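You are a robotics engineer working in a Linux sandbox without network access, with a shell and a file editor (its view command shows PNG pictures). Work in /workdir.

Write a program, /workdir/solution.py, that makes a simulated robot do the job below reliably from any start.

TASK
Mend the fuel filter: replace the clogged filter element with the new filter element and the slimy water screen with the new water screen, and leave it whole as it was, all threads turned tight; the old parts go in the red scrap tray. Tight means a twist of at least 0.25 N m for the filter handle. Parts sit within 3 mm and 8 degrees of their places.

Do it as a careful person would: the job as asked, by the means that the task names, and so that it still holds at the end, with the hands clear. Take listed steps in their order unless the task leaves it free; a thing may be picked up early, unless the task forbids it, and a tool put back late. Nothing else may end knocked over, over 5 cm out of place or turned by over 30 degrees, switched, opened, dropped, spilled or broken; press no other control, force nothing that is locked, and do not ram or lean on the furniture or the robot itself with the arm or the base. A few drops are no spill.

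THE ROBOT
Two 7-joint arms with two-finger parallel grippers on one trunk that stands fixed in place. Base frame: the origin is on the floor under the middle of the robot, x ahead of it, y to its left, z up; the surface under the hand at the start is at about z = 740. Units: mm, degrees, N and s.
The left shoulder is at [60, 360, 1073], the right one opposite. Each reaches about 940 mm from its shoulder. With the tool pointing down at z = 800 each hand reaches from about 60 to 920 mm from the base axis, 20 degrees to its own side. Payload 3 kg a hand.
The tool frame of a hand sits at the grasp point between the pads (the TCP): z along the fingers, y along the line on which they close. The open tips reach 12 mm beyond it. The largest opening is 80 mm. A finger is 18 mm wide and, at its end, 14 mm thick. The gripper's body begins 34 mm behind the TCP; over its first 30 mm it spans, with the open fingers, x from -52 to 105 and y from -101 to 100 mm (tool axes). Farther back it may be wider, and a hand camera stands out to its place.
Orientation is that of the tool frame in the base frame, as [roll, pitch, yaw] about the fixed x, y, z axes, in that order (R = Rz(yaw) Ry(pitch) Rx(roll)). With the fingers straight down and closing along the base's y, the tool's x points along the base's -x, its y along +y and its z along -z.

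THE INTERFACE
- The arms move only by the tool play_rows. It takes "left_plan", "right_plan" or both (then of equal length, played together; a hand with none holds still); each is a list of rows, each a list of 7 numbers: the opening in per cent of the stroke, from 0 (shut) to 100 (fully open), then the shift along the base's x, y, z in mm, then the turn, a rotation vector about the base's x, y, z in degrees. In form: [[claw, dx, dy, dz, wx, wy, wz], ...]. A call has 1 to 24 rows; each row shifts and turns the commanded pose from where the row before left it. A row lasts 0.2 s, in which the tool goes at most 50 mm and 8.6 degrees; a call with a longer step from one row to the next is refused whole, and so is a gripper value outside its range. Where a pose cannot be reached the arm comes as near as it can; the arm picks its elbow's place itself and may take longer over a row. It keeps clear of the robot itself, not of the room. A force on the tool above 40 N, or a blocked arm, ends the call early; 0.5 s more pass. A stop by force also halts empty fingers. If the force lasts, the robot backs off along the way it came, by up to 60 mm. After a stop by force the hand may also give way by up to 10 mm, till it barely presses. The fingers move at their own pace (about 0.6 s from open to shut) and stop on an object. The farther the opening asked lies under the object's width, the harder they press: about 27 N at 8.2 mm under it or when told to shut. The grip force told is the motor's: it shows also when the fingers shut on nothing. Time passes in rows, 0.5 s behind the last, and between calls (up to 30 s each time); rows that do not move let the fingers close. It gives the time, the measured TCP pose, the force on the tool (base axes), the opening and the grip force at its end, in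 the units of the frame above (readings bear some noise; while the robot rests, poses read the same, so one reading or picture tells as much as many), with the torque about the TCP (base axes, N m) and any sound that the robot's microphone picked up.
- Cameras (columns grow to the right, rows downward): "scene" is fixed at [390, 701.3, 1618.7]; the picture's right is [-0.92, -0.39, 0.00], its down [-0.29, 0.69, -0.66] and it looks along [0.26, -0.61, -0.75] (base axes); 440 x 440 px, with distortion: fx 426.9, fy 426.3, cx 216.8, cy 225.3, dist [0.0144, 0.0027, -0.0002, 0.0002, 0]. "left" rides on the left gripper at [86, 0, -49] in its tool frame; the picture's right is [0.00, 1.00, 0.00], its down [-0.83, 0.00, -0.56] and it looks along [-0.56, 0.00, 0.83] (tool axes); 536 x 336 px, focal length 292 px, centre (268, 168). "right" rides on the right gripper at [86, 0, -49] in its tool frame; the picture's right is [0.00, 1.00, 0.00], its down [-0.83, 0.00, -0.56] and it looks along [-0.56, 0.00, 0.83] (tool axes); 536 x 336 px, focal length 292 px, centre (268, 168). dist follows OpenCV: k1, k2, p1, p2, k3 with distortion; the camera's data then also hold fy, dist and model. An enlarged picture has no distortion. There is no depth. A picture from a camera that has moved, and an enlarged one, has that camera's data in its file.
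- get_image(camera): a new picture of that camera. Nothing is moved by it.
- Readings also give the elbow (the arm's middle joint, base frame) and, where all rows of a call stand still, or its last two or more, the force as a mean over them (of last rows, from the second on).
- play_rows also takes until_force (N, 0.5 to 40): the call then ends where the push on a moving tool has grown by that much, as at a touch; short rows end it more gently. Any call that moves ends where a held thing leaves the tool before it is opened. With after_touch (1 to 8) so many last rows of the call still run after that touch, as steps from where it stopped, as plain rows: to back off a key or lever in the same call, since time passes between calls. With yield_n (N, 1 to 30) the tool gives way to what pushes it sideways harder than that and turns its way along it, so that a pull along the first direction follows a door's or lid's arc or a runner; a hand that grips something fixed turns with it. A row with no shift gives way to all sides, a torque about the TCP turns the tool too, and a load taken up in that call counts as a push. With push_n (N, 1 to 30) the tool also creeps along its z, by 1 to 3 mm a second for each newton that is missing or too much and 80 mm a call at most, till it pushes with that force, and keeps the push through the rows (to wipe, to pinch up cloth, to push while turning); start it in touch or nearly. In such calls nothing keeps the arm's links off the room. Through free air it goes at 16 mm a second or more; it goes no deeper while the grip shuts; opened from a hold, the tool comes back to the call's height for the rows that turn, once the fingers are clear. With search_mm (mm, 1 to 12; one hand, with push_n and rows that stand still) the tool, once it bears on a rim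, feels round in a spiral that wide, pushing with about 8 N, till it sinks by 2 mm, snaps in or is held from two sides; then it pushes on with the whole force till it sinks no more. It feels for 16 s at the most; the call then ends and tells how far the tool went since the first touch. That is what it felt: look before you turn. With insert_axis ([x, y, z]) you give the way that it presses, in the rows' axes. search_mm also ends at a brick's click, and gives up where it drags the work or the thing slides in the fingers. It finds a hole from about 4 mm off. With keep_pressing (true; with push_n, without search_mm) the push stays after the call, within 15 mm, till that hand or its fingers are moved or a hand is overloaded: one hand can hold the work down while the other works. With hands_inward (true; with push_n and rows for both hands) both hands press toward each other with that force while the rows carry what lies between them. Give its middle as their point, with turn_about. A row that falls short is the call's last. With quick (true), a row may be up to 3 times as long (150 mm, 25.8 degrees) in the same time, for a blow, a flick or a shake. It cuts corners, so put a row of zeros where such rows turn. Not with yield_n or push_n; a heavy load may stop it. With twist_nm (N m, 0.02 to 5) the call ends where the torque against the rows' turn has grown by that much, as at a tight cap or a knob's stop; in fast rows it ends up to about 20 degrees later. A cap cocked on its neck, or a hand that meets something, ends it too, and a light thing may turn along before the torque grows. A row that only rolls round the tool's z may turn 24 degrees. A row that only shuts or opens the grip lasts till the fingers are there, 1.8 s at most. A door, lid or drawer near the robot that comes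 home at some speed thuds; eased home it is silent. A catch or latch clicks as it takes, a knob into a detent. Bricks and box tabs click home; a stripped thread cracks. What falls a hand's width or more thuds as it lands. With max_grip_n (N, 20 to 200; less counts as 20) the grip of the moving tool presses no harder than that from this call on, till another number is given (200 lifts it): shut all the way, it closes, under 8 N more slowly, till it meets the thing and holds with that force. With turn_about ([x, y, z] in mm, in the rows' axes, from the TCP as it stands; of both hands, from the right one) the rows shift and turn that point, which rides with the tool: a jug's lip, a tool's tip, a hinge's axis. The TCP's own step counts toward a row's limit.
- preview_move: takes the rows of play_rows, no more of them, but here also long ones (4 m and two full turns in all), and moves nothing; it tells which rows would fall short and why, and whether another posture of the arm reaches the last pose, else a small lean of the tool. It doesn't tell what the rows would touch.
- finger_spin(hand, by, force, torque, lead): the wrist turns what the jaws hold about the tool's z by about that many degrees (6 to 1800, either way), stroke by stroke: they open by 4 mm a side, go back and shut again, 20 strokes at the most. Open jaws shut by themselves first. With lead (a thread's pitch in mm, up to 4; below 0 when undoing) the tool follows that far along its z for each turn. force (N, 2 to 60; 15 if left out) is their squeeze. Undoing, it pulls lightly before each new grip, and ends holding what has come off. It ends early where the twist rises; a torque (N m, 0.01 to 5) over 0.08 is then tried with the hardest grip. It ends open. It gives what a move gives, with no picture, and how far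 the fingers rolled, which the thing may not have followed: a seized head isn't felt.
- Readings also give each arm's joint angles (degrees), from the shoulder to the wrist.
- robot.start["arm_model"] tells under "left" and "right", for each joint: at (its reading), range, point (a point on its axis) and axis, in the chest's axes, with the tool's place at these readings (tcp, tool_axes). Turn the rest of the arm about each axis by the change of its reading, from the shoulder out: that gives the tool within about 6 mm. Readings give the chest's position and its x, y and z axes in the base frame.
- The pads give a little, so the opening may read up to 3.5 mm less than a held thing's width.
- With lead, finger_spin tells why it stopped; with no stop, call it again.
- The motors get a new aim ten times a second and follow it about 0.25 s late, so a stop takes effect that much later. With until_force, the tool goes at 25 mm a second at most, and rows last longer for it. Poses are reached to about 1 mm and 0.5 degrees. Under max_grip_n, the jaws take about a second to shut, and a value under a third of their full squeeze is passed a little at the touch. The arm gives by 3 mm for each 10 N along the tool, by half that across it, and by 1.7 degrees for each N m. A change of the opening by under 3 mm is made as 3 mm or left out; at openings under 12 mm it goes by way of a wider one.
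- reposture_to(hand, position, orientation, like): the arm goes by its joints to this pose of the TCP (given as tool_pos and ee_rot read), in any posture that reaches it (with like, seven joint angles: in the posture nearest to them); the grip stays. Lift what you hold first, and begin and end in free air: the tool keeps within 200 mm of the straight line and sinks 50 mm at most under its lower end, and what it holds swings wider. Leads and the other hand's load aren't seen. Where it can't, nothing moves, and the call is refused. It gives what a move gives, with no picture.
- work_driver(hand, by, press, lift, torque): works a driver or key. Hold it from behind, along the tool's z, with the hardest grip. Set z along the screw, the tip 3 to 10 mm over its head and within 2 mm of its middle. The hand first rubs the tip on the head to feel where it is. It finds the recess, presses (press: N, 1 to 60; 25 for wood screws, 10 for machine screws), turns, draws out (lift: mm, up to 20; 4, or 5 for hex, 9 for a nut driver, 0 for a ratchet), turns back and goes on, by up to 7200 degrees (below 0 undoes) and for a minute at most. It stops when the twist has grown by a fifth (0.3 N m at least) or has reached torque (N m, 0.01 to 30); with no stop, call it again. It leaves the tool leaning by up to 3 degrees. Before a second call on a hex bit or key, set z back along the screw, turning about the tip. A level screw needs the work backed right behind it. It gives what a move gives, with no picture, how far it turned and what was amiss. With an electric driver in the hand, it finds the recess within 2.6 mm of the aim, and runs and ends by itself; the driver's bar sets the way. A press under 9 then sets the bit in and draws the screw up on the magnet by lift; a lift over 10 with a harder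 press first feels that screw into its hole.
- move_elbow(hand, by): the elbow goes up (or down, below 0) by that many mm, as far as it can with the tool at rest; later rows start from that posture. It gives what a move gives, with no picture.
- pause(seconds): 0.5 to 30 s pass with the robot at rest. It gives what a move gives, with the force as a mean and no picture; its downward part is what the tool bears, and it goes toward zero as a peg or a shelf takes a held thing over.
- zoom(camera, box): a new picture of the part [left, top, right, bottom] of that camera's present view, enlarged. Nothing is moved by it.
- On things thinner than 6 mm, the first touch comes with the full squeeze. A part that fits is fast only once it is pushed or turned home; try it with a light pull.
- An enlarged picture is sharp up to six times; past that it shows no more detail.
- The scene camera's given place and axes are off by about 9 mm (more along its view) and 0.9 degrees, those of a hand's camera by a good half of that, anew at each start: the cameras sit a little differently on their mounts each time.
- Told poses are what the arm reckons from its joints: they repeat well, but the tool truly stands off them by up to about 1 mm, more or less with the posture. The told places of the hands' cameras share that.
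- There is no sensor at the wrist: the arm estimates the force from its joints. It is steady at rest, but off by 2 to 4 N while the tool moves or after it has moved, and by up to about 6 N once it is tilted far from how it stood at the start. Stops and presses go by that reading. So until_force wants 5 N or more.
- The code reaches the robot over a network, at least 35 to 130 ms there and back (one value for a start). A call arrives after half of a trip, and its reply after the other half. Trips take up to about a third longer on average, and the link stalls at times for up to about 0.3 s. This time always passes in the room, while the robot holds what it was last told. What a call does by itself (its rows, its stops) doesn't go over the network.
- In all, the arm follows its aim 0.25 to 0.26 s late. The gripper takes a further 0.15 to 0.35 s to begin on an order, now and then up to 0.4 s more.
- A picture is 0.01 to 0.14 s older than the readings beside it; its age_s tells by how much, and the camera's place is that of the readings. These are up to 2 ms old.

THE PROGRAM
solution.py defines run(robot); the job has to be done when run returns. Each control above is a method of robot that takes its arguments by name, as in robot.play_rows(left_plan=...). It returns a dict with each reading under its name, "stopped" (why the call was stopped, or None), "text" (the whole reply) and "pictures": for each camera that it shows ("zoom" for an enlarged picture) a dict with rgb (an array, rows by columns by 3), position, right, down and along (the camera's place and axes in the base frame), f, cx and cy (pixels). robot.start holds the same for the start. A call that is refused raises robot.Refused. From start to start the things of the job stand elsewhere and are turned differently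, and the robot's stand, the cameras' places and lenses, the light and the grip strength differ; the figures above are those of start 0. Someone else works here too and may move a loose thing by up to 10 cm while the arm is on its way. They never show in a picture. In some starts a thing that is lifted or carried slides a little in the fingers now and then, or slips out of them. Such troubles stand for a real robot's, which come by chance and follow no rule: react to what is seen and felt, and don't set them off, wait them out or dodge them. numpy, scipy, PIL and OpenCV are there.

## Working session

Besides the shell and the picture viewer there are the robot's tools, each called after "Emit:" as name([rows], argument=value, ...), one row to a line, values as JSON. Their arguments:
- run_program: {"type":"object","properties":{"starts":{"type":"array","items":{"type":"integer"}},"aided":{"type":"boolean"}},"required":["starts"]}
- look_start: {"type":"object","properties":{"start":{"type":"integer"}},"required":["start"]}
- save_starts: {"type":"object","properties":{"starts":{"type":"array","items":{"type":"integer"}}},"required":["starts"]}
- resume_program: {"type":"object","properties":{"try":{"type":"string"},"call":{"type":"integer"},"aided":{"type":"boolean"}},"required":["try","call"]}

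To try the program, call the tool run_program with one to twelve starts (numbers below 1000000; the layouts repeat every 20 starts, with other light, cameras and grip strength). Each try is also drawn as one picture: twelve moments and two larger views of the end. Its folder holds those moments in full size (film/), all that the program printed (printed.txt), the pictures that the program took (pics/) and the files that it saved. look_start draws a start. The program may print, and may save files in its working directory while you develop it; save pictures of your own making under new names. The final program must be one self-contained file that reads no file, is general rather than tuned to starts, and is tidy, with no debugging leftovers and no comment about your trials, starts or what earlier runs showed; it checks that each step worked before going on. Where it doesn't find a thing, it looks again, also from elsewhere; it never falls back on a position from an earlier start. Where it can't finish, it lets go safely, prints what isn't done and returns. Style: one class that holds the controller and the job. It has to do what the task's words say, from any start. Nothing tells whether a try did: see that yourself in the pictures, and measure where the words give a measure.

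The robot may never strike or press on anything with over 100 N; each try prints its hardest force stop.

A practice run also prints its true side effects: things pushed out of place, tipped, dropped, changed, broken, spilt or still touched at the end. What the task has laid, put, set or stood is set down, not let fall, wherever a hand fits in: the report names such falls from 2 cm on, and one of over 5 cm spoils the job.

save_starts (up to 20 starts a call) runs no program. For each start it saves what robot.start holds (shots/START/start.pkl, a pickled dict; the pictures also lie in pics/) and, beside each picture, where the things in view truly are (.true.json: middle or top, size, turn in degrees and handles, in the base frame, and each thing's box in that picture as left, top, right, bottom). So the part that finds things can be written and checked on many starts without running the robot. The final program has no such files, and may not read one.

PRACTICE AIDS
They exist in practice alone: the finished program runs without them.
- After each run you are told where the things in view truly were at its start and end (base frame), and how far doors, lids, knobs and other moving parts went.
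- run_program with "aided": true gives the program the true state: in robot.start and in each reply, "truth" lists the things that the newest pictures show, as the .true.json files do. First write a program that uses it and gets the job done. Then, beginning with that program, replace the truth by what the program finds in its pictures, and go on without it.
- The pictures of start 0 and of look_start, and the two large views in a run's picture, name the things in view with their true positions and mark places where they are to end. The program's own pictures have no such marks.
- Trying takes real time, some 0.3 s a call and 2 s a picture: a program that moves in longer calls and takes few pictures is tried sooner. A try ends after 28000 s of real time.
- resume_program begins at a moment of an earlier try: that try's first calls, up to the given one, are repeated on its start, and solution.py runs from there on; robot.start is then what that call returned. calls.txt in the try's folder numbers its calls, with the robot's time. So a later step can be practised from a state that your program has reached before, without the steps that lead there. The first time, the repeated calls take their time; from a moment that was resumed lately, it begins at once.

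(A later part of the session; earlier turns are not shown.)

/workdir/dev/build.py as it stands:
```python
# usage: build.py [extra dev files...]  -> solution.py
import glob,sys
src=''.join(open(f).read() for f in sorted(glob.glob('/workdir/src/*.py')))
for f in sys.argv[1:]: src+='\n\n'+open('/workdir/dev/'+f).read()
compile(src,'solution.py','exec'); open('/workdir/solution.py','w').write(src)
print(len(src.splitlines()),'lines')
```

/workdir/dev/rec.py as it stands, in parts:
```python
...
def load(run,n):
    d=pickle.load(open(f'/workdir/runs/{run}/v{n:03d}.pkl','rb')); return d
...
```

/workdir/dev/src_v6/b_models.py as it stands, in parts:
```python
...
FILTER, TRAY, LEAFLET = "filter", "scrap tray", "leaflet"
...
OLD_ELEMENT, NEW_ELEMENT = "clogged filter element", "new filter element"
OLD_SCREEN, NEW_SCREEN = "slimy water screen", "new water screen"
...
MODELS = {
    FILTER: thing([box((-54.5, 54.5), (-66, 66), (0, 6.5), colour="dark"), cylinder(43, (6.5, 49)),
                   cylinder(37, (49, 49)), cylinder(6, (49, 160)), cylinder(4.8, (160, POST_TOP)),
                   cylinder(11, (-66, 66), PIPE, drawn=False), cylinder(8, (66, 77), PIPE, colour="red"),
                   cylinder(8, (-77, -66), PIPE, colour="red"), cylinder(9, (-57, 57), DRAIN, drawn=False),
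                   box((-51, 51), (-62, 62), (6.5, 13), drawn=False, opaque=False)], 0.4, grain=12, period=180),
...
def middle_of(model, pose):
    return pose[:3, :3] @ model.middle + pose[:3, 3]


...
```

Emit:
run_program(starts=[114,115,116,117,118,119,120,121,122,123,124,125], aided=false)

```text
start 114: the program ran to its end; ended at 776 s after 483 calls; force stops 0; side effects: none; picture: runs/037_start114/film.png
truly, at the start (base frame, mm): new water screen middle [757.0, -93.0, 752.0], turned -127.0 degrees; new filter element middle [564.0, -37.0, 768.0], turned -22.0 degrees; spring plate middle [790.0, 60.0, 871.0], turned -90.0 degrees; filter cover middle [790.0, 60.0, 841.0], turned -90.0 degrees; filter handle middle [790.0, 60.0, 915.0], turned -90.0 degrees; clogged filter element middle [790.0, 60.0, 834.0], turned -90.0 degrees; slimy water screen middle [790.0, 60.0, 794.0], turned -90.0 degrees; red scrap tray top [719.0, 343.0, 744.0], turned -67.0 degrees
truly, at the end (base frame, mm): new water screen middle [790.0, 61.0, 794.0], turned -131.0 degrees; new filter element middle [790.0, 60.0, 834.0], turned -15.0 degrees; spring plate middle [789.0, 61.0, 871.0], turned -94.0 degrees; filter cover middle [789.0, 60.0, 841.0], turned -86.0 degrees; filter handle middle [790.0, 60.0, 915.0], turned 62.0 degrees; clogged filter element middle [739.0, 292.0, 772.0], turned -89.0 degrees; slimy water screen middle [707.0, 368.0, 756.0], turned -117.0 degrees; red scrap tray top [719.0, 343.0, 744.0], turned -67.0 degrees
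Mishap: the new filter element is not in the fingers.
Mishap: the new filter element is not where it was expected.
The filter is mended, and the old parts are scrapped.

start 115: the program ran to its end; ended at 706 s after 442 calls; force stops 0; side effects: none; picture: runs/037_start115/film.png
truly, at the start (base frame, mm): new water screen middle [637.0, -260.0, 752.0], turned -110.0 degrees; new filter element middle [677.0, -96.0, 768.0], turned -168.0 degrees; spring plate middle [640.0, 10.0, 871.0], turned -90.0 degrees; filter cover middle [640.0, 10.0, 841.0], turned -90.0 degrees; filter handle middle [640.0, 10.0, 915.0], turned -90.0 degrees; clogged filter element middle [640.0, 10.0, 834.0], turned -90.0 degrees; slimy water screen middle [640.0, 10.0, 794.0], turned -90.0 degrees; red scrap tray top [652.0, 291.0, 744.0], turned -77.0 degrees
truly, at the end (base frame, mm): new water screen middle [641.0, 10.0, 794.0], turned -110.0 degrees; new filter element middle [641.0, 10.0, 834.0], turned -172.0 degrees; spring plate middle [640.0, 11.0, 871.0], turned -89.0 degrees; filter cover middle [640.0, 10.0, 841.0], turned -90.0 degrees; filter handle middle [640.0, 10.0, 915.0], turned 59.0 degrees; clogged filter element middle [663.0, 240.0, 772.0], turned -90.0 degrees; slimy water screen middle [647.0, 321.0, 756.0], turned -86.0 degrees; red scrap tray top [652.0, 291.0, 744.0], turned -77.0 degrees
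The filter is mended, and the old parts are scrapped.

start 116: the program ran to its end; ended at 688 s after 449 calls; force stops 0; side effects: none; picture: runs/037_start116/film.png
truly, at the start (base frame, mm): new water screen middle [757.0, -38.0, 752.0], turned 73.0 degrees; new filter element middle [622.0, -158.0, 768.0], turned 24.0 degrees; spring plate middle [640.0, 10.0, 871.0], turned -90.0 degrees; filter cover middle [640.0, 10.0, 841.0], turned -90.0 degrees; filter handle middle [640.0, 10.0, 915.0], turned -90.0 degrees; clogged filter element middle [640.0, 10.0, 834.0], turned -90.0 degrees; slimy water screen middle [640.0, 10.0, 794.0], turned -90.0 degrees; red scrap tray top [540.0, 265.0, 744.0], turned -71.0 degrees; scrap tray middle [540.0, 265.0, 757.0], turned -71.0 degrees
truly, at the end (base frame, mm): new water screen middle [640.0, 11.0, 794.0], turned 49.0 degrees; new filter element middle [641.0, 10.0, 834.0], turned 31.0 degrees; spring plate middle [639.0, 11.0, 871.0], turned -89.0 degrees; filter cover middle [640.0, 10.0, 841.0], turned -90.0 degrees; filter handle middle [640.0, 10.0, 915.0], turned 59.0 degrees; clogged filter element middle [557.0, 215.0, 772.0], turned -89.0 degrees; slimy water screen middle [528.0, 292.0, 756.0], turned -101.0 degrees; red scrap tray top [540.0, 265.0, 744.0], turned -71.0 degrees; scrap tray middle [540.0, 265.0, 757.0], turned -71.0 degrees
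The filter is mended, and the old parts are scrapped.

start 117: the program ran to its end; ended at 768 s after 461 calls; force stops 1, the hardest at 40 N; side effects: none; picture: runs/037_start117/film.png
truly, at the start (base frame, mm): new water screen middle [818.0, -210.0, 752.0], turned 150.0 degrees; new filter element middle [745.0, -343.0, 768.0], turned 26.0 degrees; spring plate middle [790.0, -40.0, 871.0], turned -90.0 degrees; filter cover middle [790.0, -40.0, 841.0], turned -90.0 degrees; filter handle middle [790.0, -40.0, 915.0], turned -90.0 degrees; clogged filter element middle [790.0, -40.0, 834.0], turned -90.0 degrees; slimy water screen middle [790.0, -40.0, 794.0], turned -90.0 degrees; red scrap tray top [802.0, 210.0, 744.0], turned -53.0 degrees; scrap tray middle [802.0, 210.0, 757.0], turned -53.0 degrees
truly, at the end (base frame, mm): new water screen middle [791.0, -40.0, 794.0], turned 178.0 degrees; new filter element middle [791.0, -40.0, 834.0], turned 30.0 degrees; spring plate middle [790.0, -39.0, 871.0], turned -87.0 degrees; filter cover middle [789.0, -40.0, 841.0], turned -89.0 degrees; filter handle middle [790.0, -40.0, 915.0], turned 1.0 degrees; clogged filter element middle [834.0, 166.0, 772.0], turned -90.0 degrees; slimy water screen middle [784.0, 231.0, 756.0], turned -91.0 degrees; red scrap tray top [802.0, 210.0, 744.0], turned -53.0 degrees
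The filter is mended, and the old parts are scrapped.

start 118: the program ran to its end; ended at 731 s after 460 calls; force stops 0; side effects: none; picture: runs/037_start118/film.png
truly, at the start (base frame, mm): new water screen middle [457.0, -106.0, 752.0], turned -69.0 degrees; new filter element middle [731.0, -327.0, 768.0], turned -154.0 degrees; spring plate middle [640.0, 10.0, 871.0], turned -90.0 degrees; filter cover middle [640.0, 10.0, 841.0], turned -90.0 degrees; filter handle middle [640.0, 10.0, 915.0], turned -90.0 degrees; clogged filter element middle [640.0, 10.0, 834.0], turned -90.0 degrees; slimy water screen middle [640.0, 10.0, 794.0], turned -90.0 degrees; red scrap tray top [692.0, 254.0, 744.0], turned -95.0 degrees; scrap tray middle [692.0, 254.0, 757.0], turned -95.0 degrees; leaflet middle [905.0, 188.0, 873.0], turned -91.0 degrees
truly, at the end (base frame, mm): new water screen middle [640.0, 11.0, 794.0], turned -65.0 degrees; new filter element middle [640.0, 10.0, 834.0], turned -157.0 degrees; spring plate middle [640.0, 11.0, 871.0], turned -87.0 degrees; filter cover middle [640.0, 11.0, 841.0], turned -87.0 degrees; filter handle middle [640.0, 10.0, 915.0], turned 60.0 degrees; clogged filter element middle [686.0, 201.0, 772.0], turned -90.0 degrees; slimy water screen middle [695.0, 283.0, 756.0], turned -101.0 degrees; red scrap tray top [692.0, 254.0, 744.0], turned -95.0 degrees
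Mishap: the filter cover is not in the fingers.
Mishap: the spring plate is not in the fingers.
The filter is mended, and the old parts are scrapped.

start 119: the program ran to its end; ended at 737 s after 464 calls; force stops 0; side effects: none; picture: runs/037_start119/film.png
truly, at the start (base frame, mm): new water screen middle [620.0, -154.0, 752.0], turned -92.0 degrees; new filter element middle [838.0, -131.0, 768.0], turned 69.0 degrees; spring plate middle [690.0, -40.0, 871.0], turned -90.0 degrees; filter cover middle [690.0, -40.0, 841.0], turned -90.0 degrees; filter handle middle [690.0, -40.0, 915.0], turned -90.0 degrees; clogged filter element middle [690.0, -40.0, 834.0], turned -90.0 degrees; slimy water screen middle [690.0, -40.0, 794.0], turned -90.0 degrees; red scrap tray top [541.0, 187.0, 744.0], turned -81.0 degrees; scrap tray middle [541.0, 187.0, 757.0], turned -81.0 degrees
truly, at the end (base frame, mm): new water screen middle [691.0, -40.0, 794.0], turned -93.0 degrees; new filter element middle [690.0, -39.0, 834.0], turned 62.0 degrees; spring plate middle [690.0, -39.0, 871.0], turned -90.0 degrees; filter cover middle [690.0, -40.0, 841.0], turned -89.0 degrees; filter handle middle [690.0, -40.0, 915.0], turned 70.0 degrees; clogged filter element middle [551.0, 135.0, 772.0], turned -90.0 degrees; slimy water screen middle [536.0, 216.0, 756.0], turned -121.0 degrees; red scrap tray top [541.0, 187.0, 744.0], turned -81.0 degrees; scrap tray middle [541.0, 187.0, 757.0], turned -81.0 degrees
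The filter is mended, and the old parts are scrapped.

start 120: the program ran to its end; ended at 708 s after 439 calls; force stops 0; side effects: none; picture: runs/037_start120/film.png
truly, at the start (base frame, mm): new water screen middle [546.0, -2.0, 752.0], turned 167.0 degrees; new filter element middle [927.0, -231.0, 768.0], turned 175.0 degrees; spring plate middle [740.0, 10.0, 871.0], turned -90.0 degrees; filter cover middle [740.0, 10.0, 841.0], turned -90.0 degrees; filter handle middle [740.0, 10.0, 915.0], turned -90.0 degrees; clogged filter element middle [740.0, 10.0, 834.0], turned -90.0 degrees; slimy water screen middle [740.0, 10.0, 794.0], turned -90.0 degrees; red scrap tray top [646.0, 285.0, 744.0], turned -57.0 degrees; scrap tray middle [646.0, 285.0, 757.0], turned -57.0 degrees
truly, at the end (base frame, mm): new water screen middle [741.0, 10.0, 794.0], turned 164.0 degrees; new filter element middle [741.0, 10.0, 834.0], turned 170.0 degrees; spring plate middle [739.0, 10.0, 871.0], turned -90.0 degrees; filter cover middle [740.0, 9.0, 841.0], turned -90.0 degrees; filter handle middle [740.0, 10.0, 915.0], turned 57.0 degrees; clogged filter element middle [674.0, 239.0, 772.0], turned -90.0 degrees; slimy water screen middle [628.0, 307.0, 756.0], turned -91.0 degrees; red scrap tray top [646.0, 285.0, 744.0], turned -57.0 degrees
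The filter is mended, and the old parts are scrapped.

start 121: the program ran to its end; ended at 716 s after 455 calls; force stops 1, the hardest at 40 N; side effects: none; picture: runs/037_start121/film.png
truly, at the start (base frame, mm): new water screen middle [776.0, -162.0, 752.0], turned 116.0 degrees; new filter element middle [563.0, -83.0, 768.0], turned 113.0 degrees; spring plate middle [740.0, 10.0, 871.0], turned -90.0 degrees; filter cover middle [740.0, 10.0, 841.0], turned -90.0 degrees; filter handle middle [740.0, 10.0, 915.0], turned -90.0 degrees; clogged filter element middle [740.0, 10.0, 834.0], turned -90.0 degrees; slimy water screen middle [740.0, 10.0, 794.0], turned -90.0 degrees; red scrap tray top [737.0, 263.0, 744.0], turned -85.0 degrees; scrap tray middle [737.0, 263.0, 757.0], turned -85.0 degrees
truly, at the end (base frame, mm): new water screen middle [741.0, 10.0, 794.0], turned 119.0 degrees; new filter element middle [740.0, 11.0, 834.0], turned 120.0 degrees; spring plate middle [740.0, 10.0, 871.0], turned -89.0 degrees; filter cover middle [740.0, 10.0, 841.0], turned -90.0 degrees; filter handle middle [740.0, 10.0, 915.0], turned 55.0 degrees; clogged filter element middle [740.0, 212.0, 772.0], turned -90.0 degrees; slimy water screen middle [730.0, 294.0, 756.0], turned -154.0 degrees; red scrap tray top [737.0, 263.0, 744.0], turned -85.0 degrees
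Mishap: the fingers met something on their way to the slimy water screen.
The filter is mended, and the old parts are scrapped.

start 122: the program ran to its end; ended at 777 s after 471 calls; force stops 0; side effects: none; picture: runs/037_start122/film.png
truly, at the start (base frame, mm): new water screen middle [548.0, -161.0, 752.0], turned 7.0 degrees; new filter element middle [752.0, -28.0, 768.0], turned -169.0 degrees; spring plate middle [640.0, 10.0, 871.0], turned -90.0 degrees; filter cover middle [640.0, 10.0, 841.0], turned -90.0 degrees; filter handle middle [640.0, 10.0, 915.0], turned -90.0 degrees; clogged filter element middle [640.0, 10.0, 834.0], turned -90.0 degrees; slimy water screen middle [640.0, 10.0, 794.0], turned -90.0 degrees; red scrap tray top [657.0, 198.0, 744.0], turned -100.0 degrees; scrap tray middle [657.0, 198.0, 757.0], turned -100.0 degrees
truly, at the end (base frame, mm): new water screen middle [641.0, 10.0, 794.0], turned 6.0 degrees; new filter element middle [641.0, 10.0, 834.0], turned -165.0 degrees; spring plate middle [641.0, 10.0, 871.0], turned -91.0 degrees; filter cover middle [640.0, 10.0, 841.0], turned -90.0 degrees; filter handle middle [640.0, 10.0, 915.0], turned 53.0 degrees; clogged filter element middle [667.0, 249.0, 772.0], turned -91.0 degrees; slimy water screen middle [650.0, 170.0, 756.0], turned -94.0 degrees; red scrap tray top [657.0, 198.0, 744.0], turned -100.0 degrees
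The filter is mended, and the old parts are scrapped.

start 123: the program ran to its end; ended at 704 s after 453 calls; force stops 0; side effects: none; picture: runs/037_start123/film.png
truly, at the start (base frame, mm): new water screen middle [681.0, 193.0, 752.0], turned 93.0 degrees; new filter element middle [519.0, 27.0, 768.0], turned -53.0 degrees; spring plate middle [640.0, 60.0, 871.0], turned -90.0 degrees; filter cover middle [640.0, 60.0, 841.0], turned -90.0 degrees; filter handle middle [640.0, 60.0, 915.0], turned -90.0 degrees; clogged filter element middle [640.0, 60.0, 834.0], turned -90.0 degrees; slimy water screen middle [640.0, 60.0, 794.0], turned -90.0 degrees; red scrap tray top [513.0, 292.0, 744.0], turned -77.0 degrees
truly, at the end (base frame, mm): new water screen middle [640.0, 60.0, 794.0], turned 94.0 degrees; new filter element middle [639.0, 60.0, 834.0], turned -63.0 degrees; spring plate middle [639.0, 61.0, 871.0], turned -90.0 degrees; filter cover middle [639.0, 60.0, 841.0], turned -90.0 degrees; filter handle middle [640.0, 60.0, 915.0], turned 42.0 degrees; clogged filter element middle [526.0, 241.0, 772.0], turned -90.0 degrees; slimy water screen middle [507.0, 320.0, 756.0], turned -86.0 degrees; red scrap tray top [513.0, 292.0, 744.0], turned -77.0 degrees; scrap tray middle [513.0, 292.0, 757.0], turned -77.0 degrees
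Mishap: the new filter element has moved.
The filter is mended, and the old parts are scrapped.

start 124: the program ran to its end; ended at 720 s after 452 calls; force stops 0; side effects: none; picture: runs/037_start124/film.png
truly, at the start (base frame, mm): new water screen middle [621.0, -315.0, 752.0], turned 37.0 degrees; new filter element middle [515.0, -148.0, 768.0], turned -96.0 degrees; spring plate middle [640.0, -40.0, 871.0], turned -90.0 degrees; filter cover middle [640.0, -40.0, 841.0], turned -90.0 degrees; filter handle middle [640.0, -40.0, 915.0], turned -90.0 degrees; clogged filter element middle [640.0, -40.0, 834.0], turned -90.0 degrees; slimy water screen middle [640.0, -40.0, 794.0], turned -90.0 degrees; red scrap tray top [498.0, 139.0, 744.0], turned -58.0 degrees; scrap tray middle [498.0, 139.0, 757.0], turned -58.0 degrees; leaflet middle [849.0, 299.0, 873.0], turned -108.0 degrees
truly, at the end (base frame, mm): new water screen middle [640.0, -39.0, 794.0], turned 36.0 degrees; new filter element middle [640.0, -40.0, 834.0], turned -88.0 degrees; spring plate middle [641.0, -41.0, 871.0], turned -91.0 degrees; filter cover middle [640.0, -39.0, 841.0], turned -90.0 degrees; filter handle middle [640.0, -40.0, 915.0], turned 74.0 degrees; clogged filter element middle [468.0, 185.0, 772.0], turned -89.0 degrees; slimy water screen middle [511.0, 116.0, 756.0], turned -71.0 degrees; red scrap tray top [498.0, 139.0, 744.0], turned -58.0 degrees; scrap tray middle [498.0, 139.0, 757.0], turned -58.0 degrees
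The filter is mended, and the old parts are scrapped.

start 125: the program ran to its end; ended at 694 s after 454 calls; force stops 0; side effects: none; picture: runs/037_start125/film.png
truly, at the start (base frame, mm): new water screen middle [702.0, -311.0, 752.0], turned -159.0 degrees; new filter element middle [659.0, -102.0, 768.0], turned 130.0 degrees; spring plate middle [640.0, 10.0, 871.0], turned -90.0 degrees; filter cover middle [640.0, 10.0, 841.0], turned -90.0 degrees; filter handle middle [640.0, 10.0, 915.0], turned -90.0 degrees; clogged filter element middle [640.0, 10.0, 834.0], turned -90.0 degrees; slimy water screen middle [640.0, 10.0, 794.0], turned -90.0 degrees; red scrap tray top [592.0, 292.0, 744.0], turned -77.0 degrees; scrap tray middle [592.0, 292.0, 757.0], turned -77.0 degrees
truly, at the end (base frame, mm): new water screen middle [641.0, 10.0, 794.0], turned -154.0 degrees; new filter element middle [640.0, 10.0, 834.0], turned 123.0 degrees; spring plate middle [641.0, 11.0, 871.0], turned -92.0 degrees; filter cover middle [640.0, 11.0, 841.0], turned -90.0 degrees; filter handle middle [640.0, 10.0, 915.0], turned 58.0 degrees; clogged filter element middle [601.0, 239.0, 772.0], turned -91.0 degrees; slimy water screen middle [584.0, 321.0, 756.0], turned -86.0 degrees; red scrap tray top [592.0, 292.0, 744.0], turned -77.0 degrees; scrap tray middle [592.0, 292.0, 757.0], turned -77.0 degrees
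The filter is mended, and the old parts are scrapped.
```

```bash
cd /workdir; ls runs/037_start117; tail -42 runs/037_start117/calls.txt | cut -c1-260; echo; grep -n -i "limit\|force stop\|40 N" runs/037_start117/calls.txt runs/037_start121/calls.txt | cut -c1-300
```

```text
calls.txt
film
film.png
pics
printed.txt
solution.py
420 702.7 s play_rows
421 704.3 s play_rows
422 707.3 s play_rows
423 709.3 s play_rows
424 711.7 s play_rows
425 712.5 s play_rows
426 713.3 s play_rows
427 714.1 s play_rows
428 716.1 s play_rows
429 719.3 s play_rows
430 721.8 s play_rows
431 724.1 s play_rows
432 725.0 s play_rows
433 725.8 s play_rows
434 726.5 s play_rows
435 728.4 s play_rows
436 731.4 s play_rows
437 733.4 s play_rows
438 735.8 s play_rows
439 736.6 s play_rows
440 737.4 s play_rows
441 738.2 s play_rows
442 739.8 s play_rows
443 742.8 s play_rows
444 745.0 s play_rows
445 747.4 s play_rows
446 748.2 s play_rows
447 749.0 s play_rows
448 749.8 s play_rows
449 751.2 s play_rows
450 753.1 s play_rows
451 753.9 s play_rows
452 754.7 s play_rows
453 755.5 s play_rows
454 756.7 s play_rows
455 757.7 s play_rows
456 757.8 s get_image
457 761.6 s play_rows
458 763.6 s play_rows
459 767.6 s reposture_to
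460 767.8 s get_image
461 767.9 s get_image
```

View /workdir/runs/037_start117/film.png

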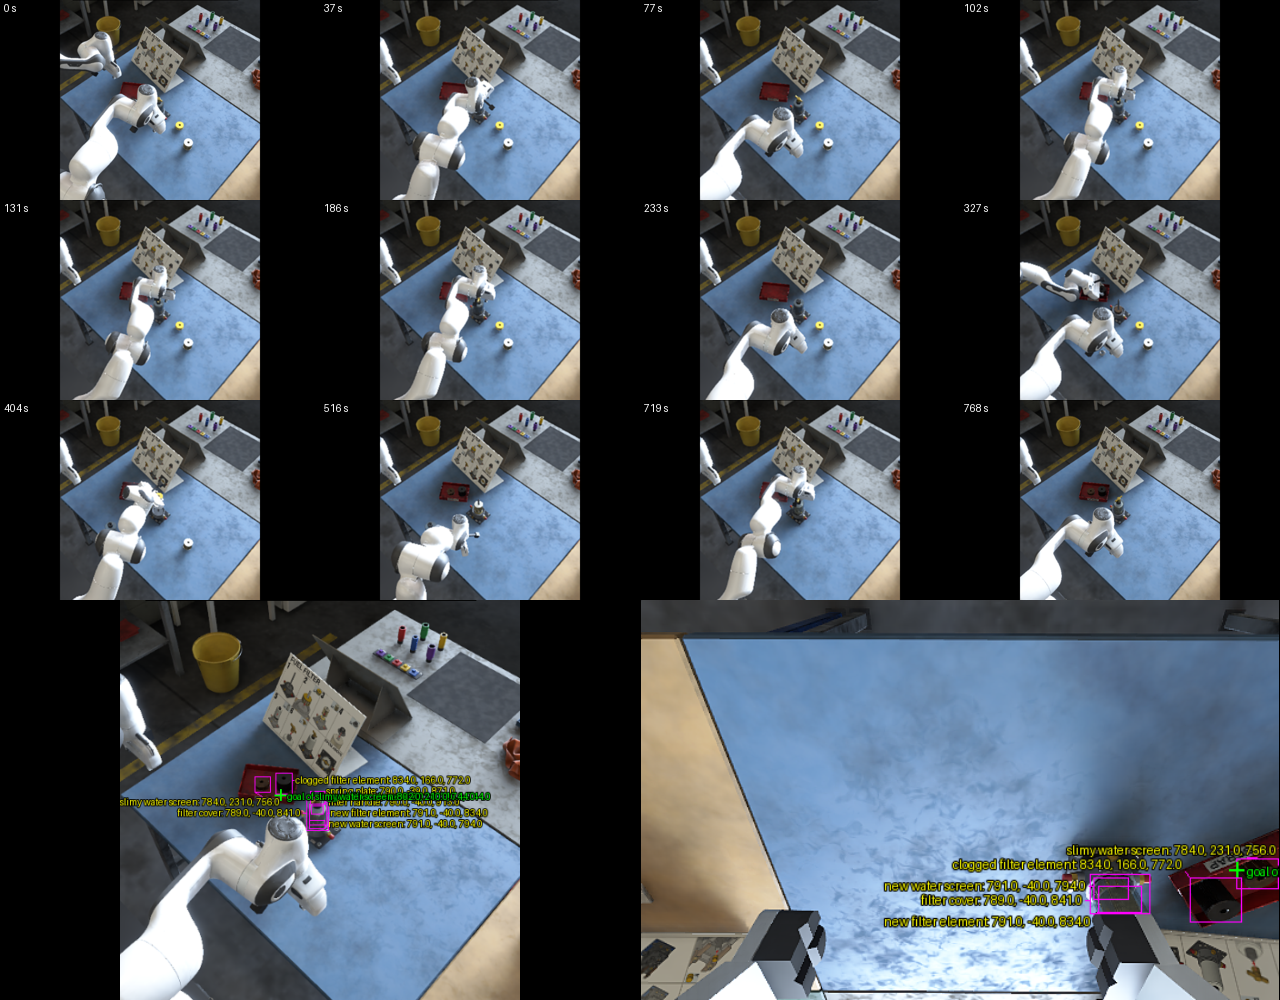

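```bash
cd /workdir && cp solution.py dev/solution_clean_v1.py && cat > solution.py <<'EOF'
def run(robot):
    s = robot.start
    for k in ('t', 'left_torque', 'right_torque', 'left_ee_rot', 'right_ee_rot', 'left_tool_pos', 'right_tool_pos', 'left_gripper_width', 'right_gripper_width', 'stopped'):
        print(k, s.get(k))
EOF
```

```text
(no output)
```

Emit:
resume_program(try="runs/037_start117", call=453, aided=true)

```text
start 117: the program ran to its end; ended at 756 s after 0 calls; force stops 1, the hardest at 40 N; side effects: fs handle is still touched; picture: runs/038_start117/film.png
truly, at the start (base frame, mm): new water screen middle [818.0, -210.0, 752.0], turned 150.0 degrees; new filter element middle [745.0, -343.0, 768.0], turned 26.0 degrees; spring plate middle [790.0, -40.0, 871.0], turned -90.0 degrees; filter cover middle [790.0, -40.0, 841.0], turned -90.0 degrees; filter handle middle [790.0, -40.0, 915.0], turned -90.0 degrees; clogged filter element middle [790.0, -40.0, 834.0], turned -90.0 degrees; slimy water screen middle [790.0, -40.0, 794.0], turned -90.0 degrees; red scrap tray top [802.0, 210.0, 744.0], turned -53.0 degrees; scrap tray middle [802.0, 210.0, 757.0], turned -53.0 degrees
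truly, at the end (base frame, mm): new water screen middle [791.0, -40.0, 794.0], turned 178.0 degrees; new filter element middle [791.0, -40.0, 834.0], turned 30.0 degrees; spring plate middle [790.0, -39.0, 871.0], turned -87.0 degrees; filter cover middle [789.0, -40.0, 841.0], turned -89.0 degrees; filter handle middle [790.0, -40.0, 915.0], turned 1.0 degrees; clogged filter element middle [834.0, 166.0, 772.0], turned -90.0 degrees; slimy water screen middle [784.0, 231.0, 756.0], turned -91.0 degrees; red scrap tray top [802.0, 210.0, 744.0], turned -53.0 degrees; scrap tray middle [802.0, 210.0, 757.0], turned -53.0 degrees; leaflet middle [1076.0, 250.0, 873.0], turned -97.0 degrees
t 755.5
left_torque [0.07, 0.16, -0.12]
right_torque [0.03, -0.33, 0.86]
left_ee_rot [180.0, 0.1, 179.8]
right_ee_rot [179.7, -0.2, -28.8]
left_tool_pos [420.3, 299.6, 1153.5]
right_tool_pos [790.3, -39.5, 919.4]
left_gripper_width 79.9
right_gripper_width 21.8
stopped None
```

```bash
cd /workdir && python dev/build.py log.py
```

```text
1717 lines
```

Emit:
run_program(starts=[117,121,114], aided=true)

```text
start 117: the program ran to its end; ended at 770 s after 454 calls; force stops 0; side effects: none; picture: runs/039_start117/film.png
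truly, at the start (base frame, mm): new water screen middle [818.0, -210.0, 752.0], turned 150.0 degrees; new filter element middle [745.0, -343.0, 768.0], turned 26.0 degrees; spring plate middle [790.0, -40.0, 871.0], turned -90.0 degrees; filter cover middle [790.0, -40.0, 841.0], turned -90.0 degrees; filter handle middle [790.0, -40.0, 915.0], turned -90.0 degrees; clogged filter element middle [790.0, -40.0, 834.0], turned -90.0 degrees; slimy water screen middle [790.0, -40.0, 794.0], turned -90.0 degrees; red scrap tray top [802.0, 210.0, 744.0], turned -53.0 degrees; scrap tray middle [802.0, 210.0, 757.0], turned -53.0 degrees
truly, at the end (base frame, mm): new water screen middle [790.0, -39.0, 794.0], turned 164.0 degrees; new filter element middle [791.0, -40.0, 834.0], turned 21.0 degrees; spring plate middle [790.0, -40.0, 871.0], turned -90.0 degrees; filter cover middle [790.0, -39.0, 841.0], turned -89.0 degrees; filter handle middle [790.0, -40.0, 915.0], turned 1.0 degrees; clogged filter element middle [833.0, 167.0, 772.0], turned -90.0 degrees; slimy water screen middle [783.0, 231.0, 756.0], turned -91.0 degrees; red scrap tray top [802.0, 210.0, 744.0], turned -53.0 degrees
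The filter is mended, and the old parts are scrapped.

start 121: the program ran to its end; ended at 732 s after 445 calls; force stops 0; side effects: none; picture: runs/039_start121/film.png
truly, at the start (base frame, mm): new water screen middle [776.0, -162.0, 752.0], turned 116.0 degrees; new filter element middle [563.0, -83.0, 768.0], turned 113.0 degrees; spring plate middle [740.0, 10.0, 871.0], turned -90.0 degrees; filter cover middle [740.0, 10.0, 841.0], turned -90.0 degrees; filter handle middle [740.0, 10.0, 915.0], turned -90.0 degrees; clogged filter element middle [740.0, 10.0, 834.0], turned -90.0 degrees; slimy water screen middle [740.0, 10.0, 794.0], turned -90.0 degrees; red scrap tray top [737.0, 263.0, 744.0], turned -85.0 degrees; scrap tray middle [737.0, 263.0, 757.0], turned -85.0 degrees
truly, at the end (base frame, mm): new water screen middle [740.0, 11.0, 794.0], turned 116.0 degrees; new filter element middle [741.0, 11.0, 834.0], turned 108.0 degrees; spring plate middle [739.0, 11.0, 871.0], turned -90.0 degrees; filter cover middle [741.0, 10.0, 841.0], turned -90.0 degrees; filter handle middle [740.0, 10.0, 915.0], turned 59.0 degrees; clogged filter element middle [740.0, 213.0, 772.0], turned -90.0 degrees; slimy water screen middle [732.0, 292.0, 756.0], turned -119.0 degrees; red scrap tray top [737.0, 263.0, 744.0], turned -85.0 degrees
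The filter is mended, and the old parts are scrapped.

start 114: the program ran to its end; ended at 804 s after 479 calls; force stops 0; side effects: none; picture: runs/039_start114/film.png
truly, at the start (base frame, mm): new water screen middle [757.0, -93.0, 752.0], turned -127.0 degrees; new filter element middle [564.0, -37.0, 768.0], turned -22.0 degrees; spring plate middle [790.0, 60.0, 871.0], turned -90.0 degrees; filter cover middle [790.0, 60.0, 841.0], turned -90.0 degrees; filter handle middle [790.0, 60.0, 915.0], turned -90.0 degrees; clogged filter element middle [790.0, 60.0, 834.0], turned -90.0 degrees; slimy water screen middle [790.0, 60.0, 794.0], turned -90.0 degrees; red scrap tray top [719.0, 343.0, 744.0], turned -67.0 degrees
truly, at the end (base frame, mm): new water screen middle [791.0, 61.0, 794.0], turned -131.0 degrees; new filter element middle [790.0, 60.0, 834.0], turned -18.0 degrees; spring plate middle [789.0, 60.0, 871.0], turned -91.0 degrees; filter cover middle [791.0, 61.0, 841.0], turned -89.0 degrees; filter handle middle [790.0, 60.0, 915.0], turned 58.0 degrees; clogged filter element middle [740.0, 293.0, 772.0], turned -90.0 degrees; slimy water screen middle [707.0, 367.0, 756.0], turned -121.0 degrees; red scrap tray top [719.0, 343.0, 744.0], turned -67.0 degrees
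Mishap: the new filter element is not in the fingers.
Mishap: the fingers missed the filter cover.
The filter is mended, and the old parts are scrapped.
```

```bash
cd /workdir && python dev/build.py >/dev/null; python - <<'EOF'
for r,a,b in (('037_start121',195,250),('037_start117',45,125)):
    L=[l.split() for l in open(f'runs/{r}/calls.txt') if l[0].isdigit()]
    print(r)
    print(' | '.join(f"{L[i][0]} {float(L[i][1])-float(L[i-1][1]):.1f} {L[i][3][:4]}" for i in range(a,b)))
EOF
ls runs/037_start121/pics | sed -n 28,50p | tr '\n' ' '; sed -n 1,3p runs/037_start121/calls.txt; grep -n "slimy" runs/039_start121/log.txt | cut -c1-220
```

```text
037_start121
196 1.0 play | 197 0.9 play | 198 0.1 get_ | 199 2.7 play | 200 1.2 play | 201 3.7 repo | 202 0.1 get_ | 203 0.1 get_ | 204 4.1 repo | 205 0.0 prev | 206 3.9 play | 207 0.1 get_ | 208 1.6 play | 209 0.8 play | 210 3.0 play | 211 1.0 play | 212 3.1 play | 213 1.1 play | 214 3.3 repo | 215 0.0 get_ | 216 0.1 get_ | 217 3.9 repo | 218 0.0 prev | 219 3.4 play | 220 0.9 play | 221 0.0 get_ | 222 1.0 play | 223 0.8 play | 224 2.9 play | 225 1.4 play | 226 1.4 play | 227 1.9 play | 228 0.8 play | 229 0.9 play | 230 0.8 play | 231 0.2 prev | 232 3.3 play | 233 1.9 play | 234 0.1 get_ | 235 0.0 get_ | 236 5.4 play | 237 1.1 play | 238 1.0 play | 239 0.0 get_ | 240 2.5 play | 241 1.1 play | 242 5.9 repo | 243 0.1 get_ | 244 0.1 get_ | 245 3.4 repo | 246 0.0 prev | 247 2.8 play | 248 0.1 get_ | 249 0.8 play | 250 0.7 play
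037_start117
46 3.2 zoom | 47 3.6 repo | 48 0.1 prev | 49 3.0 play | 50 0.1 get_ | 51 1.1 play | 52 1.0 play | 53 0.8 play | 54 0.8 play | 55 3.1 play | 56 1.4 play | 57 2.4 play | 58 1.2 play | 59 1.3 play | 60 2.0 play | 61 2.4 play | 62 0.8 play | 63 0.8 play | 64 0.8 play | 65 1.6 play | 66 3.0 play | 67 1.3 play | 68 1.3 play | 69 1.6 play | 70 2.4 play | 71 0.8 play | 72 0.8 play | 73 0.9 play | 74 1.8 play | 75 3.0 play | 76 1.3 play | 77 1.4 play | 78 2.4 play | 79 2.4 play | 80 0.8 play | 81 0.8 play | 82 0.8 play | 83 1.4 play | 84 3.2 play | 85 1.3 play | 86 1.0 play | 87 1.2 play | 88 2.4 play | 89 0.8 play | 90 0.9 play | 91 0.8 play | 92 1.6 play | 93 3.1 play | 94 1.3 play | 95 1.2 play | 96 1.4 play | 97 2.4 play | 98 0.8 play | 99 0.8 play | 100 0.8 play | 101 1.4 play | 102 3.0 play | 103 1.2 play | 104 1.2 play | 105 1.8 play | 106 2.4 play | 107 0.9 play | 108 0.9 play | 109 1.6 play | 110 3.0 play | 111 1.3 play | 112 1.4 play | 113 1.6 play | 114 2.5 play | 115 0.8 play | 116 0.8 play | 117 0.8 play | 118 1.6 play | 119 3.2 play | 120 1.3 play | 121 1.3 play | 122 1.4 play | 123 2.5 play | 124 0.8 play | 125 0.8 play
043_left.png 044_right.json 044_right.png 048_left.json 048_left.png 049_right.json 049_right.png 050_zoom.json 050_zoom.png 051_zoom.json 051_zoom.png 052_zoom.json 052_zoom.png 054_zoom.json 054_zoom.png 055_zoom.json 055_zoom.png 056_zoom.json 056_zoom.png 061_left.json 061_left.png 156_left.json 156_left.png 1 1.7 s play_rows
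2 3.1 s play_rows
3 3.1 s get_image
52:[213] t=361 plan slimy water screen -> scrap tray cpu=1.3 ('left', 21, 25, 0, [10.0, -21.0, -11.0, 131.0, -83.0, 0.0, -102.0], array([733.6, 292.3, 765. ]))
53:  rec v39 slimy water screen n=1 s=1.21 at [741.    9.4 794.9] err [ 1.  -0.6  0.9  0.2]
55:  pinch slimy water screen 52.9 28.8 [-2.3, 0.1, 3.8]
59:  release slimy water screen [734.9 291.6 763.9] [-0.8, 0.2, 2.2]
60:  rec v42 slimy water screen n=1 s=1.22 at [733.2 291.9 756. ] err [ 1.2 -0.1 -0.   0. ]
```

```bash
cd /workdir && cat > solution.py <<'EOF'
def run(robot):
    s = robot.start
    print(s['text'][:1500])
EOF
```

```text
(no output)
```

Emit:
resume_program(try="runs/037_start121", call=210, aided=true)

```text
start 121: the program ran to its end; ended at 339 s after 0 calls; force stops 1, the hardest at 40 N; side effects: none; picture: runs/040_start121/film.png
truly, at the start (base frame, mm): new water screen middle [776.0, -162.0, 752.0], turned 116.0 degrees; new filter element middle [563.0, -83.0, 768.0], turned 113.0 degrees; spring plate middle [740.0, 10.0, 871.0], turned -90.0 degrees; filter cover middle [740.0, 10.0, 841.0], turned -90.0 degrees; filter handle middle [740.0, 10.0, 915.0], turned -90.0 degrees; clogged filter element middle [740.0, 10.0, 834.0], turned -90.0 degrees; slimy water screen middle [740.0, 10.0, 794.0], turned -90.0 degrees; red scrap tray top [737.0, 263.0, 744.0], turned -85.0 degrees; scrap tray middle [737.0, 263.0, 757.0], turned -85.0 degrees
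truly, at the end (base frame, mm): new water screen middle [776.0, -162.0, 752.0], turned 116.0 degrees; new filter element middle [563.0, -83.0, 768.0], turned 113.0 degrees; spring plate middle [441.0, 180.0, 749.0], turned -89.0 degrees; filter cover middle [481.0, 371.0, 799.0], turned -90.0 degrees; filter handle middle [501.0, 59.0, 754.0], turned 92.0 degrees; clogged filter element middle [740.0, 212.0, 772.0], turned -90.0 degrees; slimy water screen middle [740.0, 10.0, 794.0], turned -90.0 degrees; red scrap tray top [737.0, 263.0, 744.0], turned -85.0 degrees; scrap tray middle [737.0, 263.0, 757.0], turned -85.0 degrees; leaflet middle [952.0, 214.0, 873.0], turned -86.0 degrees
t: 339.4
left_tool_pos: [738.7, 9.6, 803.8]
left_ee_rot: [179.8, -70.1, 0.1]
left_ft_force: [-1.5, 0.6, 0.4]
left_torque: [0.16, -0.17, -0.41]
left_gripper_width: 75.0
left_grasp_force: 0.0
left_joint angles: [30.2, 51.7, 1.1, 91.3, -132.4, 41.2, -28.8]
left_elbow: [318.0, 208.1, 1204.1]
right_tool_pos: [420.2, -299.7, 1153.4]
right_ee_rot: [179.7, 0.3, 179.8]
right_ft_force: [0.1, 0.3, 1.1]
right_torque: [-0.03, 0.08, 0.04]
right_gripper_width: 79.9
right_grasp_force: 0.1
right_joint angles: [6.3, -35.6, 2.5, 140.3, 1.7, 74.9, 8.1]
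right_elbow: [-56.1, -369.2, 1377.9]
left joints allow a turn about the tool's z of: [280.0, -180.0]
chest position: [-0.1, -0.0, 1072.9]
chest axes: [[1.0, 0.0, 0.0], [0.0, 1.0, 0.0], [0.0, 0.0, 1.0]]
stops so far: 1, the hardest at 40 N
stopped in row 12 (left hand): the force on the tool passed its limit at 40 N (the readings are from after the stop); the commanded pose is now the measured one
```

```bash
cd /workdir && python dev/build.py && cmp solution.py dev/solution_clean_v1.py && cat dev/tplan.py && cat dev/lib.py | head -60
```

```text
1638 lines
exec(open('/workdir/dev/rec.py').read())
P=pickle.load(open('dev/poses.pkl','rb'))
def desc(p): return f"{p.held.hand[0]}{p.held.grip.lean}/{round(np.degrees(np.arctan2(*p.way[0][1::-1,0])))}"
class Sim(Fake):
    out=''
    def survey(self): pass
    def choose(self,name,grips,place,spin=0):
        t=time.time(); p,L=next(((p,L) for L in (COMFORT,np.inf) for g in grips for p in self.plans(name,g,place,spin,L)),(None,0)); dt=time.time()-t
        self.out+=f"|{name.split()[-1][:3]}>{str(place)[:2]} {desc(p) if p else 'NONE'}{'*' if L>1e3 else ''}{f' {dt:.0f}s' if dt>4 else ''}"
        return p
    def pick_up(self,p): self.held=p.held; self.at_=p.way[-1]; del self.poses[p.held.name]
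    def deliver(self,place):
        h=self.held; self.held=None; c=next(self.carries(h,self.at_,self.set_downs(h,place),place)); self.note(h.name,c.pose)
        if place==ASIDE: self.out+=f' {c.pose[0,3]:.0f},{c.pose[1,3]:.0f}'+(f' T{tilt_of(c.pose):.0f}' if tilt_of(c.pose)>1 else '')
    def unscrew(self):
        p=self.choose(HANDLE,MODELS[HANDLE].usual,None,180); self.pick_up(p); self.at_=shift(z=25)@self.at_; self.deliver(ASIDE)
    def tighten(self): self.choose(HANDLE,MODELS[HANDLE].usual,None,-200); self.tight=True
def one(s):
    m=Sim(s); m.poses=dict(P[s]); m.last_places={n:middle_of(MODELS[n],p) for n,p in m.poses.items()}; m.look_from(LOOKOUTS[0]); t=time.time()
    try:
        for k in range(20):
            if not m.advance(): break
    except (RuntimeError,StopIteration) as e: m.out+=f' !!{e!r}'
    return f'{s} {time.time()-t:.0f}s '+m.out
if __name__=='__main__':
    for r in pmap(one,[int(a) for a in sys.argv[1:]] or range(20,40)): print(r)
import glob,pickle,json,sys,time
src=''.join(open(f).read() for f in sorted(glob.glob('/workdir/src/*.py')))
exec(compile(src,'/workdir/dev/_all.py','exec')); open('/workdir/dev/_all.py','w').write(src)
np.set_printoptions(precision=1,suppress=True,linewidth=160)
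def rgb_of(view):
    L,b,g=np.moveaxis(view.image/120,-1,0); L=np.exp(L); b=b*L; g=g*L; L=L-20; G=L+g/1.5*2/3; s=3*L-G
    return np.clip(np.dstack([(s+b/1.5)/2,G,(s-b/1.5)/2]),0,255).astype(np.uint8)
def draw(view,shapes,S=2,crop=None,gamma=.75,others=()):
    im=cv2.resize((255*(rgb_of(view)/255)**gamma).astype(np.uint8),None,fx=S,fy=S,interpolation=cv2.INTER_CUBIC)
    allp=[]
    for sh in shapes:
        l=seen_outline(view,sh,list(others),4); px,n=l.pixels,l.normals; o,c=find_edges(view,px,n,2); allp.append(px)
        for q,ok in zip((px+.5)*S,(c>.3)&(abs(o)<1.2)): cv2.circle(im,(int(q[0]),int(q[1])),1,(0,255,0) if ok else (0,0,255),-1)
    if crop:
        px=np.vstack(allp)
        if len(px)==0: return np.zeros((crop,crop,3),np.uint8)
        c=(px.min(0)+px.max(0))/2*S; r=max(np.ptp(px,axis=0).max()*S/2*1.3,20)
        im=cv2.warpAffine(im,np.array([[1,0,r-c[0]],[0,1,r-c[1]]])*crop/(2*r),(crop,crop),flags=cv2.INTER_LINEAR)
    return im
def sheet(ims,cols,out='/workdir/dev/m.png'):
    H=max(i.shape[0] for i in ims);W=max(i.shape[1] for i in ims)
    M=np.zeros((H*-(-len(ims)//cols),W*cols,3),np.uint8)
    for k,i in enumerate(ims): M[k//cols*H:k//cols*H+i.shape[0],k%cols*W:k%cols*W+i.shape[1]]=i
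    cv2.imwrite(out,M)
```

```bash
cd /workdir && cat dev/rec.py | head -70; export OMP_NUM_THREADS=1 OPENBLAS_NUM_THREADS=1; python - <<'EOF'
exec(open('/workdir/dev/rec.py').read())
P=pickle.load(open('dev/poses.pkl','rb'))
for s in range(20,40):
    p=P[s]; F=p[FILTER][:2,3]
    print(s,F.round(), *[(n[:9],(middle_of(MODELS[n],p[n])[:2]-F).round().tolist(), round(np.degrees(np.arctan2(p[n][1,0],p[n][0,0]))) if n in (TRAY,LEAFLET) else round(np.linalg.norm(p[n][:2,3]-F))) for n in (NEW_SCREEN,NEW_ELEMENT,TRAY,LEAFLET) if n in p])
EOF
```

```text
exec(open('/workdir/dev/lib.py').read())
def load(run,n):
    d=pickle.load(open(f'/workdir/runs/{run}/v{n:03d}.pkl','rb')); return d
def toolof(st,h):
    T=shift(*st[h+'_tool_pos']); T[:3,:3]=Rotation.from_euler('xyz',st[h+'_ee_rot'],degrees=True).as_matrix(); return T
def viewof(d,mount=None):
    h,st=d['hand'],d['state']
    blinds=[s for side in SIDES for s in placed(fingers(st[side+'_gripper_width'])+HAND_BODY*(side!=h),toolof(st,side))]
    if d['held']: blinds+=placed(MODELS[d['held']['name']].shape,toolof(st,d['held']['hand'])@d['held']['pose'])
    return make_view(h,toolof(st,h),d['pic'],d['tones'][h],d['mounts'][h] if mount is None else mount,blinds)
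WHOLE=MODELS[FILTER].shape+[s for n in CLOGGED[:-1] for s in placed(MODELS[n].shape,shift(z=MODELS[n].seat))]
def Fof(d): return shift(*d['truth'][OLD_SCREEN]['centre'][:2],740)
import os
def runof(s): return sorted(glob.glob(f'/workdir/runs/01[56]_start{s}'))[-1].split('/')[-1]
def allviews(run):
    return [load(run,int(f[-7:-4])) for f in sorted(glob.glob(f'/workdir/runs/{run}/v*.pkl'))]
def pmap(f,xs):
    import multiprocessing as mp
    with mp.get_context('fork').Pool(2) as p: return p.map(f,list(xs),1)
class Fake(FilterMender):
    def __init__(self,s):
        ds=allviews(runof(s)); k=[i for i,d in enumerate(ds) if FILTER in d['poses']][0]
        st=pickle.load(open(f'/workdir/shots/{s%20}/start.pkl','rb')); super().__init__(Record(start=st))
        self.poses[FILTER],self.mounts=pickle.load(open('/workdir/dev/cal.pkl','rb'))[s]
        self.poses.update({n:self.seat(n) for n in CLOGGED}); self.truth=ds[-1]['truth']
        self.sets=[dict(zip(SIDES,ds[k+2*i:k+2*i+2])) for i in range(3)]; self.at=0; self.log=[]; self.look_from(LOOKOUTS[0])
    def look_from(self,l):
        self.at=min(2,int(np.abs(LOOKOUTS-l).sum(1).argmin())); self.views=[self.look(h) for h in SIDES]
        self.table=np.unique(np.vstack([self.table,bare_table(self.views,30)]),axis=0)
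    def look(self,hand,part=None):
        d=dict(self.sets[self.at][hand])
        if part:
            p=dict(d['pic']); S=536/(part[2]-part[0])
            p['rgb']=cv2.warpAffine(p['rgb'],np.array([[S,0,(.5-part[0])*S-.5],[0,S,(.5-part[1])*S-.5]]),(536,336),flags=cv2.INTER_CUBIC)
            p.update(f=p['f']*S,cx=(p['cx']-part[0])*S,cy=(p['cy']-part[1])*S); d['pic']=p
        return viewof(d,self.mounts[hand])
    def recognise(self,name,views,guess):
        s,p=super().recognise(name,views,guess); self.log.append((name,self.at,s*ramp(max(share_seen(v,MODELS[name],p,self.solids(name)) for v in self.views),0,.85),p)); return s,p
    def true_xy(self,name):
        t=self.truth.get(name); return None if t is None else np.array((t.get('top') or t['centre'])[:2])
def true_centre(t): return np.array(t['centre'],float)
def heldviews(pattern):
    out=[]
    for r in sorted(glob.glob('/workdir/runs/'+pattern)):
        r=r.split('/')[-1]
        for f in sorted(glob.glob(f'/workdir/runs/{r}/v*.pkl')):
            d=pickle.load(open(f,'rb'))
            if d['held'] and d['held']['hand']==d['hand'] and d['box'] is None: out.append((r,int(f[-7:-4]),d))
    return out
def nominal(d):
    g=d['held']['grip']; return inverse(grasp_pose(Record(**g),g['azimuths'][0]))
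20 [741.  10.] ('new water', [-195.0, -12.0], 195) ('new filte', [185.0, -241.0], 304) ('scrap tra', [-96.0, 274.0], 123) ('leaflet', [298.0, 153.0], -2)
21 [741.  11.] ('new water', [34.0, -171.0], 174) ('new filte', [-177.0, -93.0], 200) ('scrap tra', [-4.0, 254.0], 93) ('leaflet', [212.0, 205.0], 5)
22 [641.  11.] ('new water', [-93.0, -170.0], 194) ('new filte', [110.0, -37.0], 116) ('scrap tra', [15.0, 187.0], 79) ('leaflet', [252.0, 276.0], 4)
23 [640.  60.] ('new water', [38.0, 134.0], 140) ('new filte', [-121.0, -34.0], 126) ('scrap tra', [-128.0, 230.0], 103) ('leaflet', [280.0, 242.0], 4)
24 [640. -42.] ('new water', [-23.0, -276.0], 277) ('new filte', [-128.0, -110.0], 169) ('scrap tra', [-144.0, 178.0], 121) ('leaflet', [216.0, 337.0], -19)
25 [640.  11.] ('new water', [61.0, -321.0], 327) ('new filte', [17.0, -111.0], 113) ('scrap tra', [-50.0, 283.0], 103) ('leaflet', [257.0, 332.0], 6)
26 [641. -40.] ('new water', [136.0, -55.0], 147) ('new filte', [-57.0, -146.0], 156) ('scrap tra', [-14.0, 276.0], 116) ('leaflet', [220.0, 314.0], 0)
27 [641. -91.] ('new water', [10.0, -173.0], 173) ('new filte', [-85.0, -121.0], 148) ('scrap tra', [-44.0, 206.0], 118) ('leaflet', [251.0, 276.0], -16)
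28 [642.  10.] ('new water', [-224.0, -215.0], 310) ('new filte', [129.0, 10.0], 130) ('scrap tra', [-63.0, 286.0], 80) ('leaflet', [238.0, 359.0], 9)
29 [741. -91.] ('new water', [-76.0, 86.0], 115) ('new filte', [111.0, -107.0], 154) ('scrap tra', [0.0, 276.0], 116) ('leaflet', [265.0, 329.0], 5)
30 [689. -40.] ('new water', [-44.0, -244.0], 248) ('new filte', [88.0, -79.0], 118) ('scrap tra', [29.0, 243.0], 82) ('leaflet', [242.0, 309.0], 3)
31 [690. -40.] ('new water', [73.0, -170.0], 185) ('new filte', [184.0, -170.0], 251) ('scrap tra', [-39.0, 296.0], 110) ('leaflet', [258.0, 249.0], -1)
32 [641.  10.] ('new water', [-108.0, -149.0], 184) ('new filte', [-38.0, -275.0], 277) ('scrap tra', [-56.0, 283.0], 68) ('leaflet', [280.0, 167.0], -6)
33 [640.  60.] ('new water', [131.0, -63.0], 146) ('new filte', [-32.0, -172.0], 175) ('scrap tra', [-12.0, 266.0], 52) ('leaflet', [238.0, 276.0], -3)
34 [790.  60.] ('new water', [-36.0, -151.0], 156) ('new filte', [-227.0, -95.0], 246) ('scrap tra', [-72.0, 283.0], 113) ('leaflet', [238.0, 274.0], 21)
35 [640.  10.] ('new water', [-5.0, -271.0], 271) ('new filte', [36.0, -107.0], 113) ('scrap tra', [10.0, 282.0], 103) ('leaflet', [255.0, 153.0], -4)
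36 [639.  10.] ('new water', [114.0, -46.0], 123) ('new filte', [-19.0, -167.0], 168) ('scrap tra', [-101.0, 256.0], 109) ('leaflet', [283.0, 234.0], 5)
37 [790. -40.] ('new water', [26.0, -171.0], 173) ('new filte', [-46.0, -304.0], 307) ('scrap tra', [11.0, 249.0], 127) ('leaflet', [285.0, 287.0], -7)
38 [639.  10.] ('new water', [-186.0, -116.0], 219) ('new filte', [87.0, -337.0], 348) ('scrap tra', [50.0, 244.0], 84) ('leaflet', [269.0, 177.0], -2)
39 [690. -40.] ('new water', [-72.0, -116.0], 136) ('new filte', [145.0, -94.0], 172) ('scrap tra', [-150.0, 226.0], 99) ('leaflet', [224.0, 303.0], 18)
```

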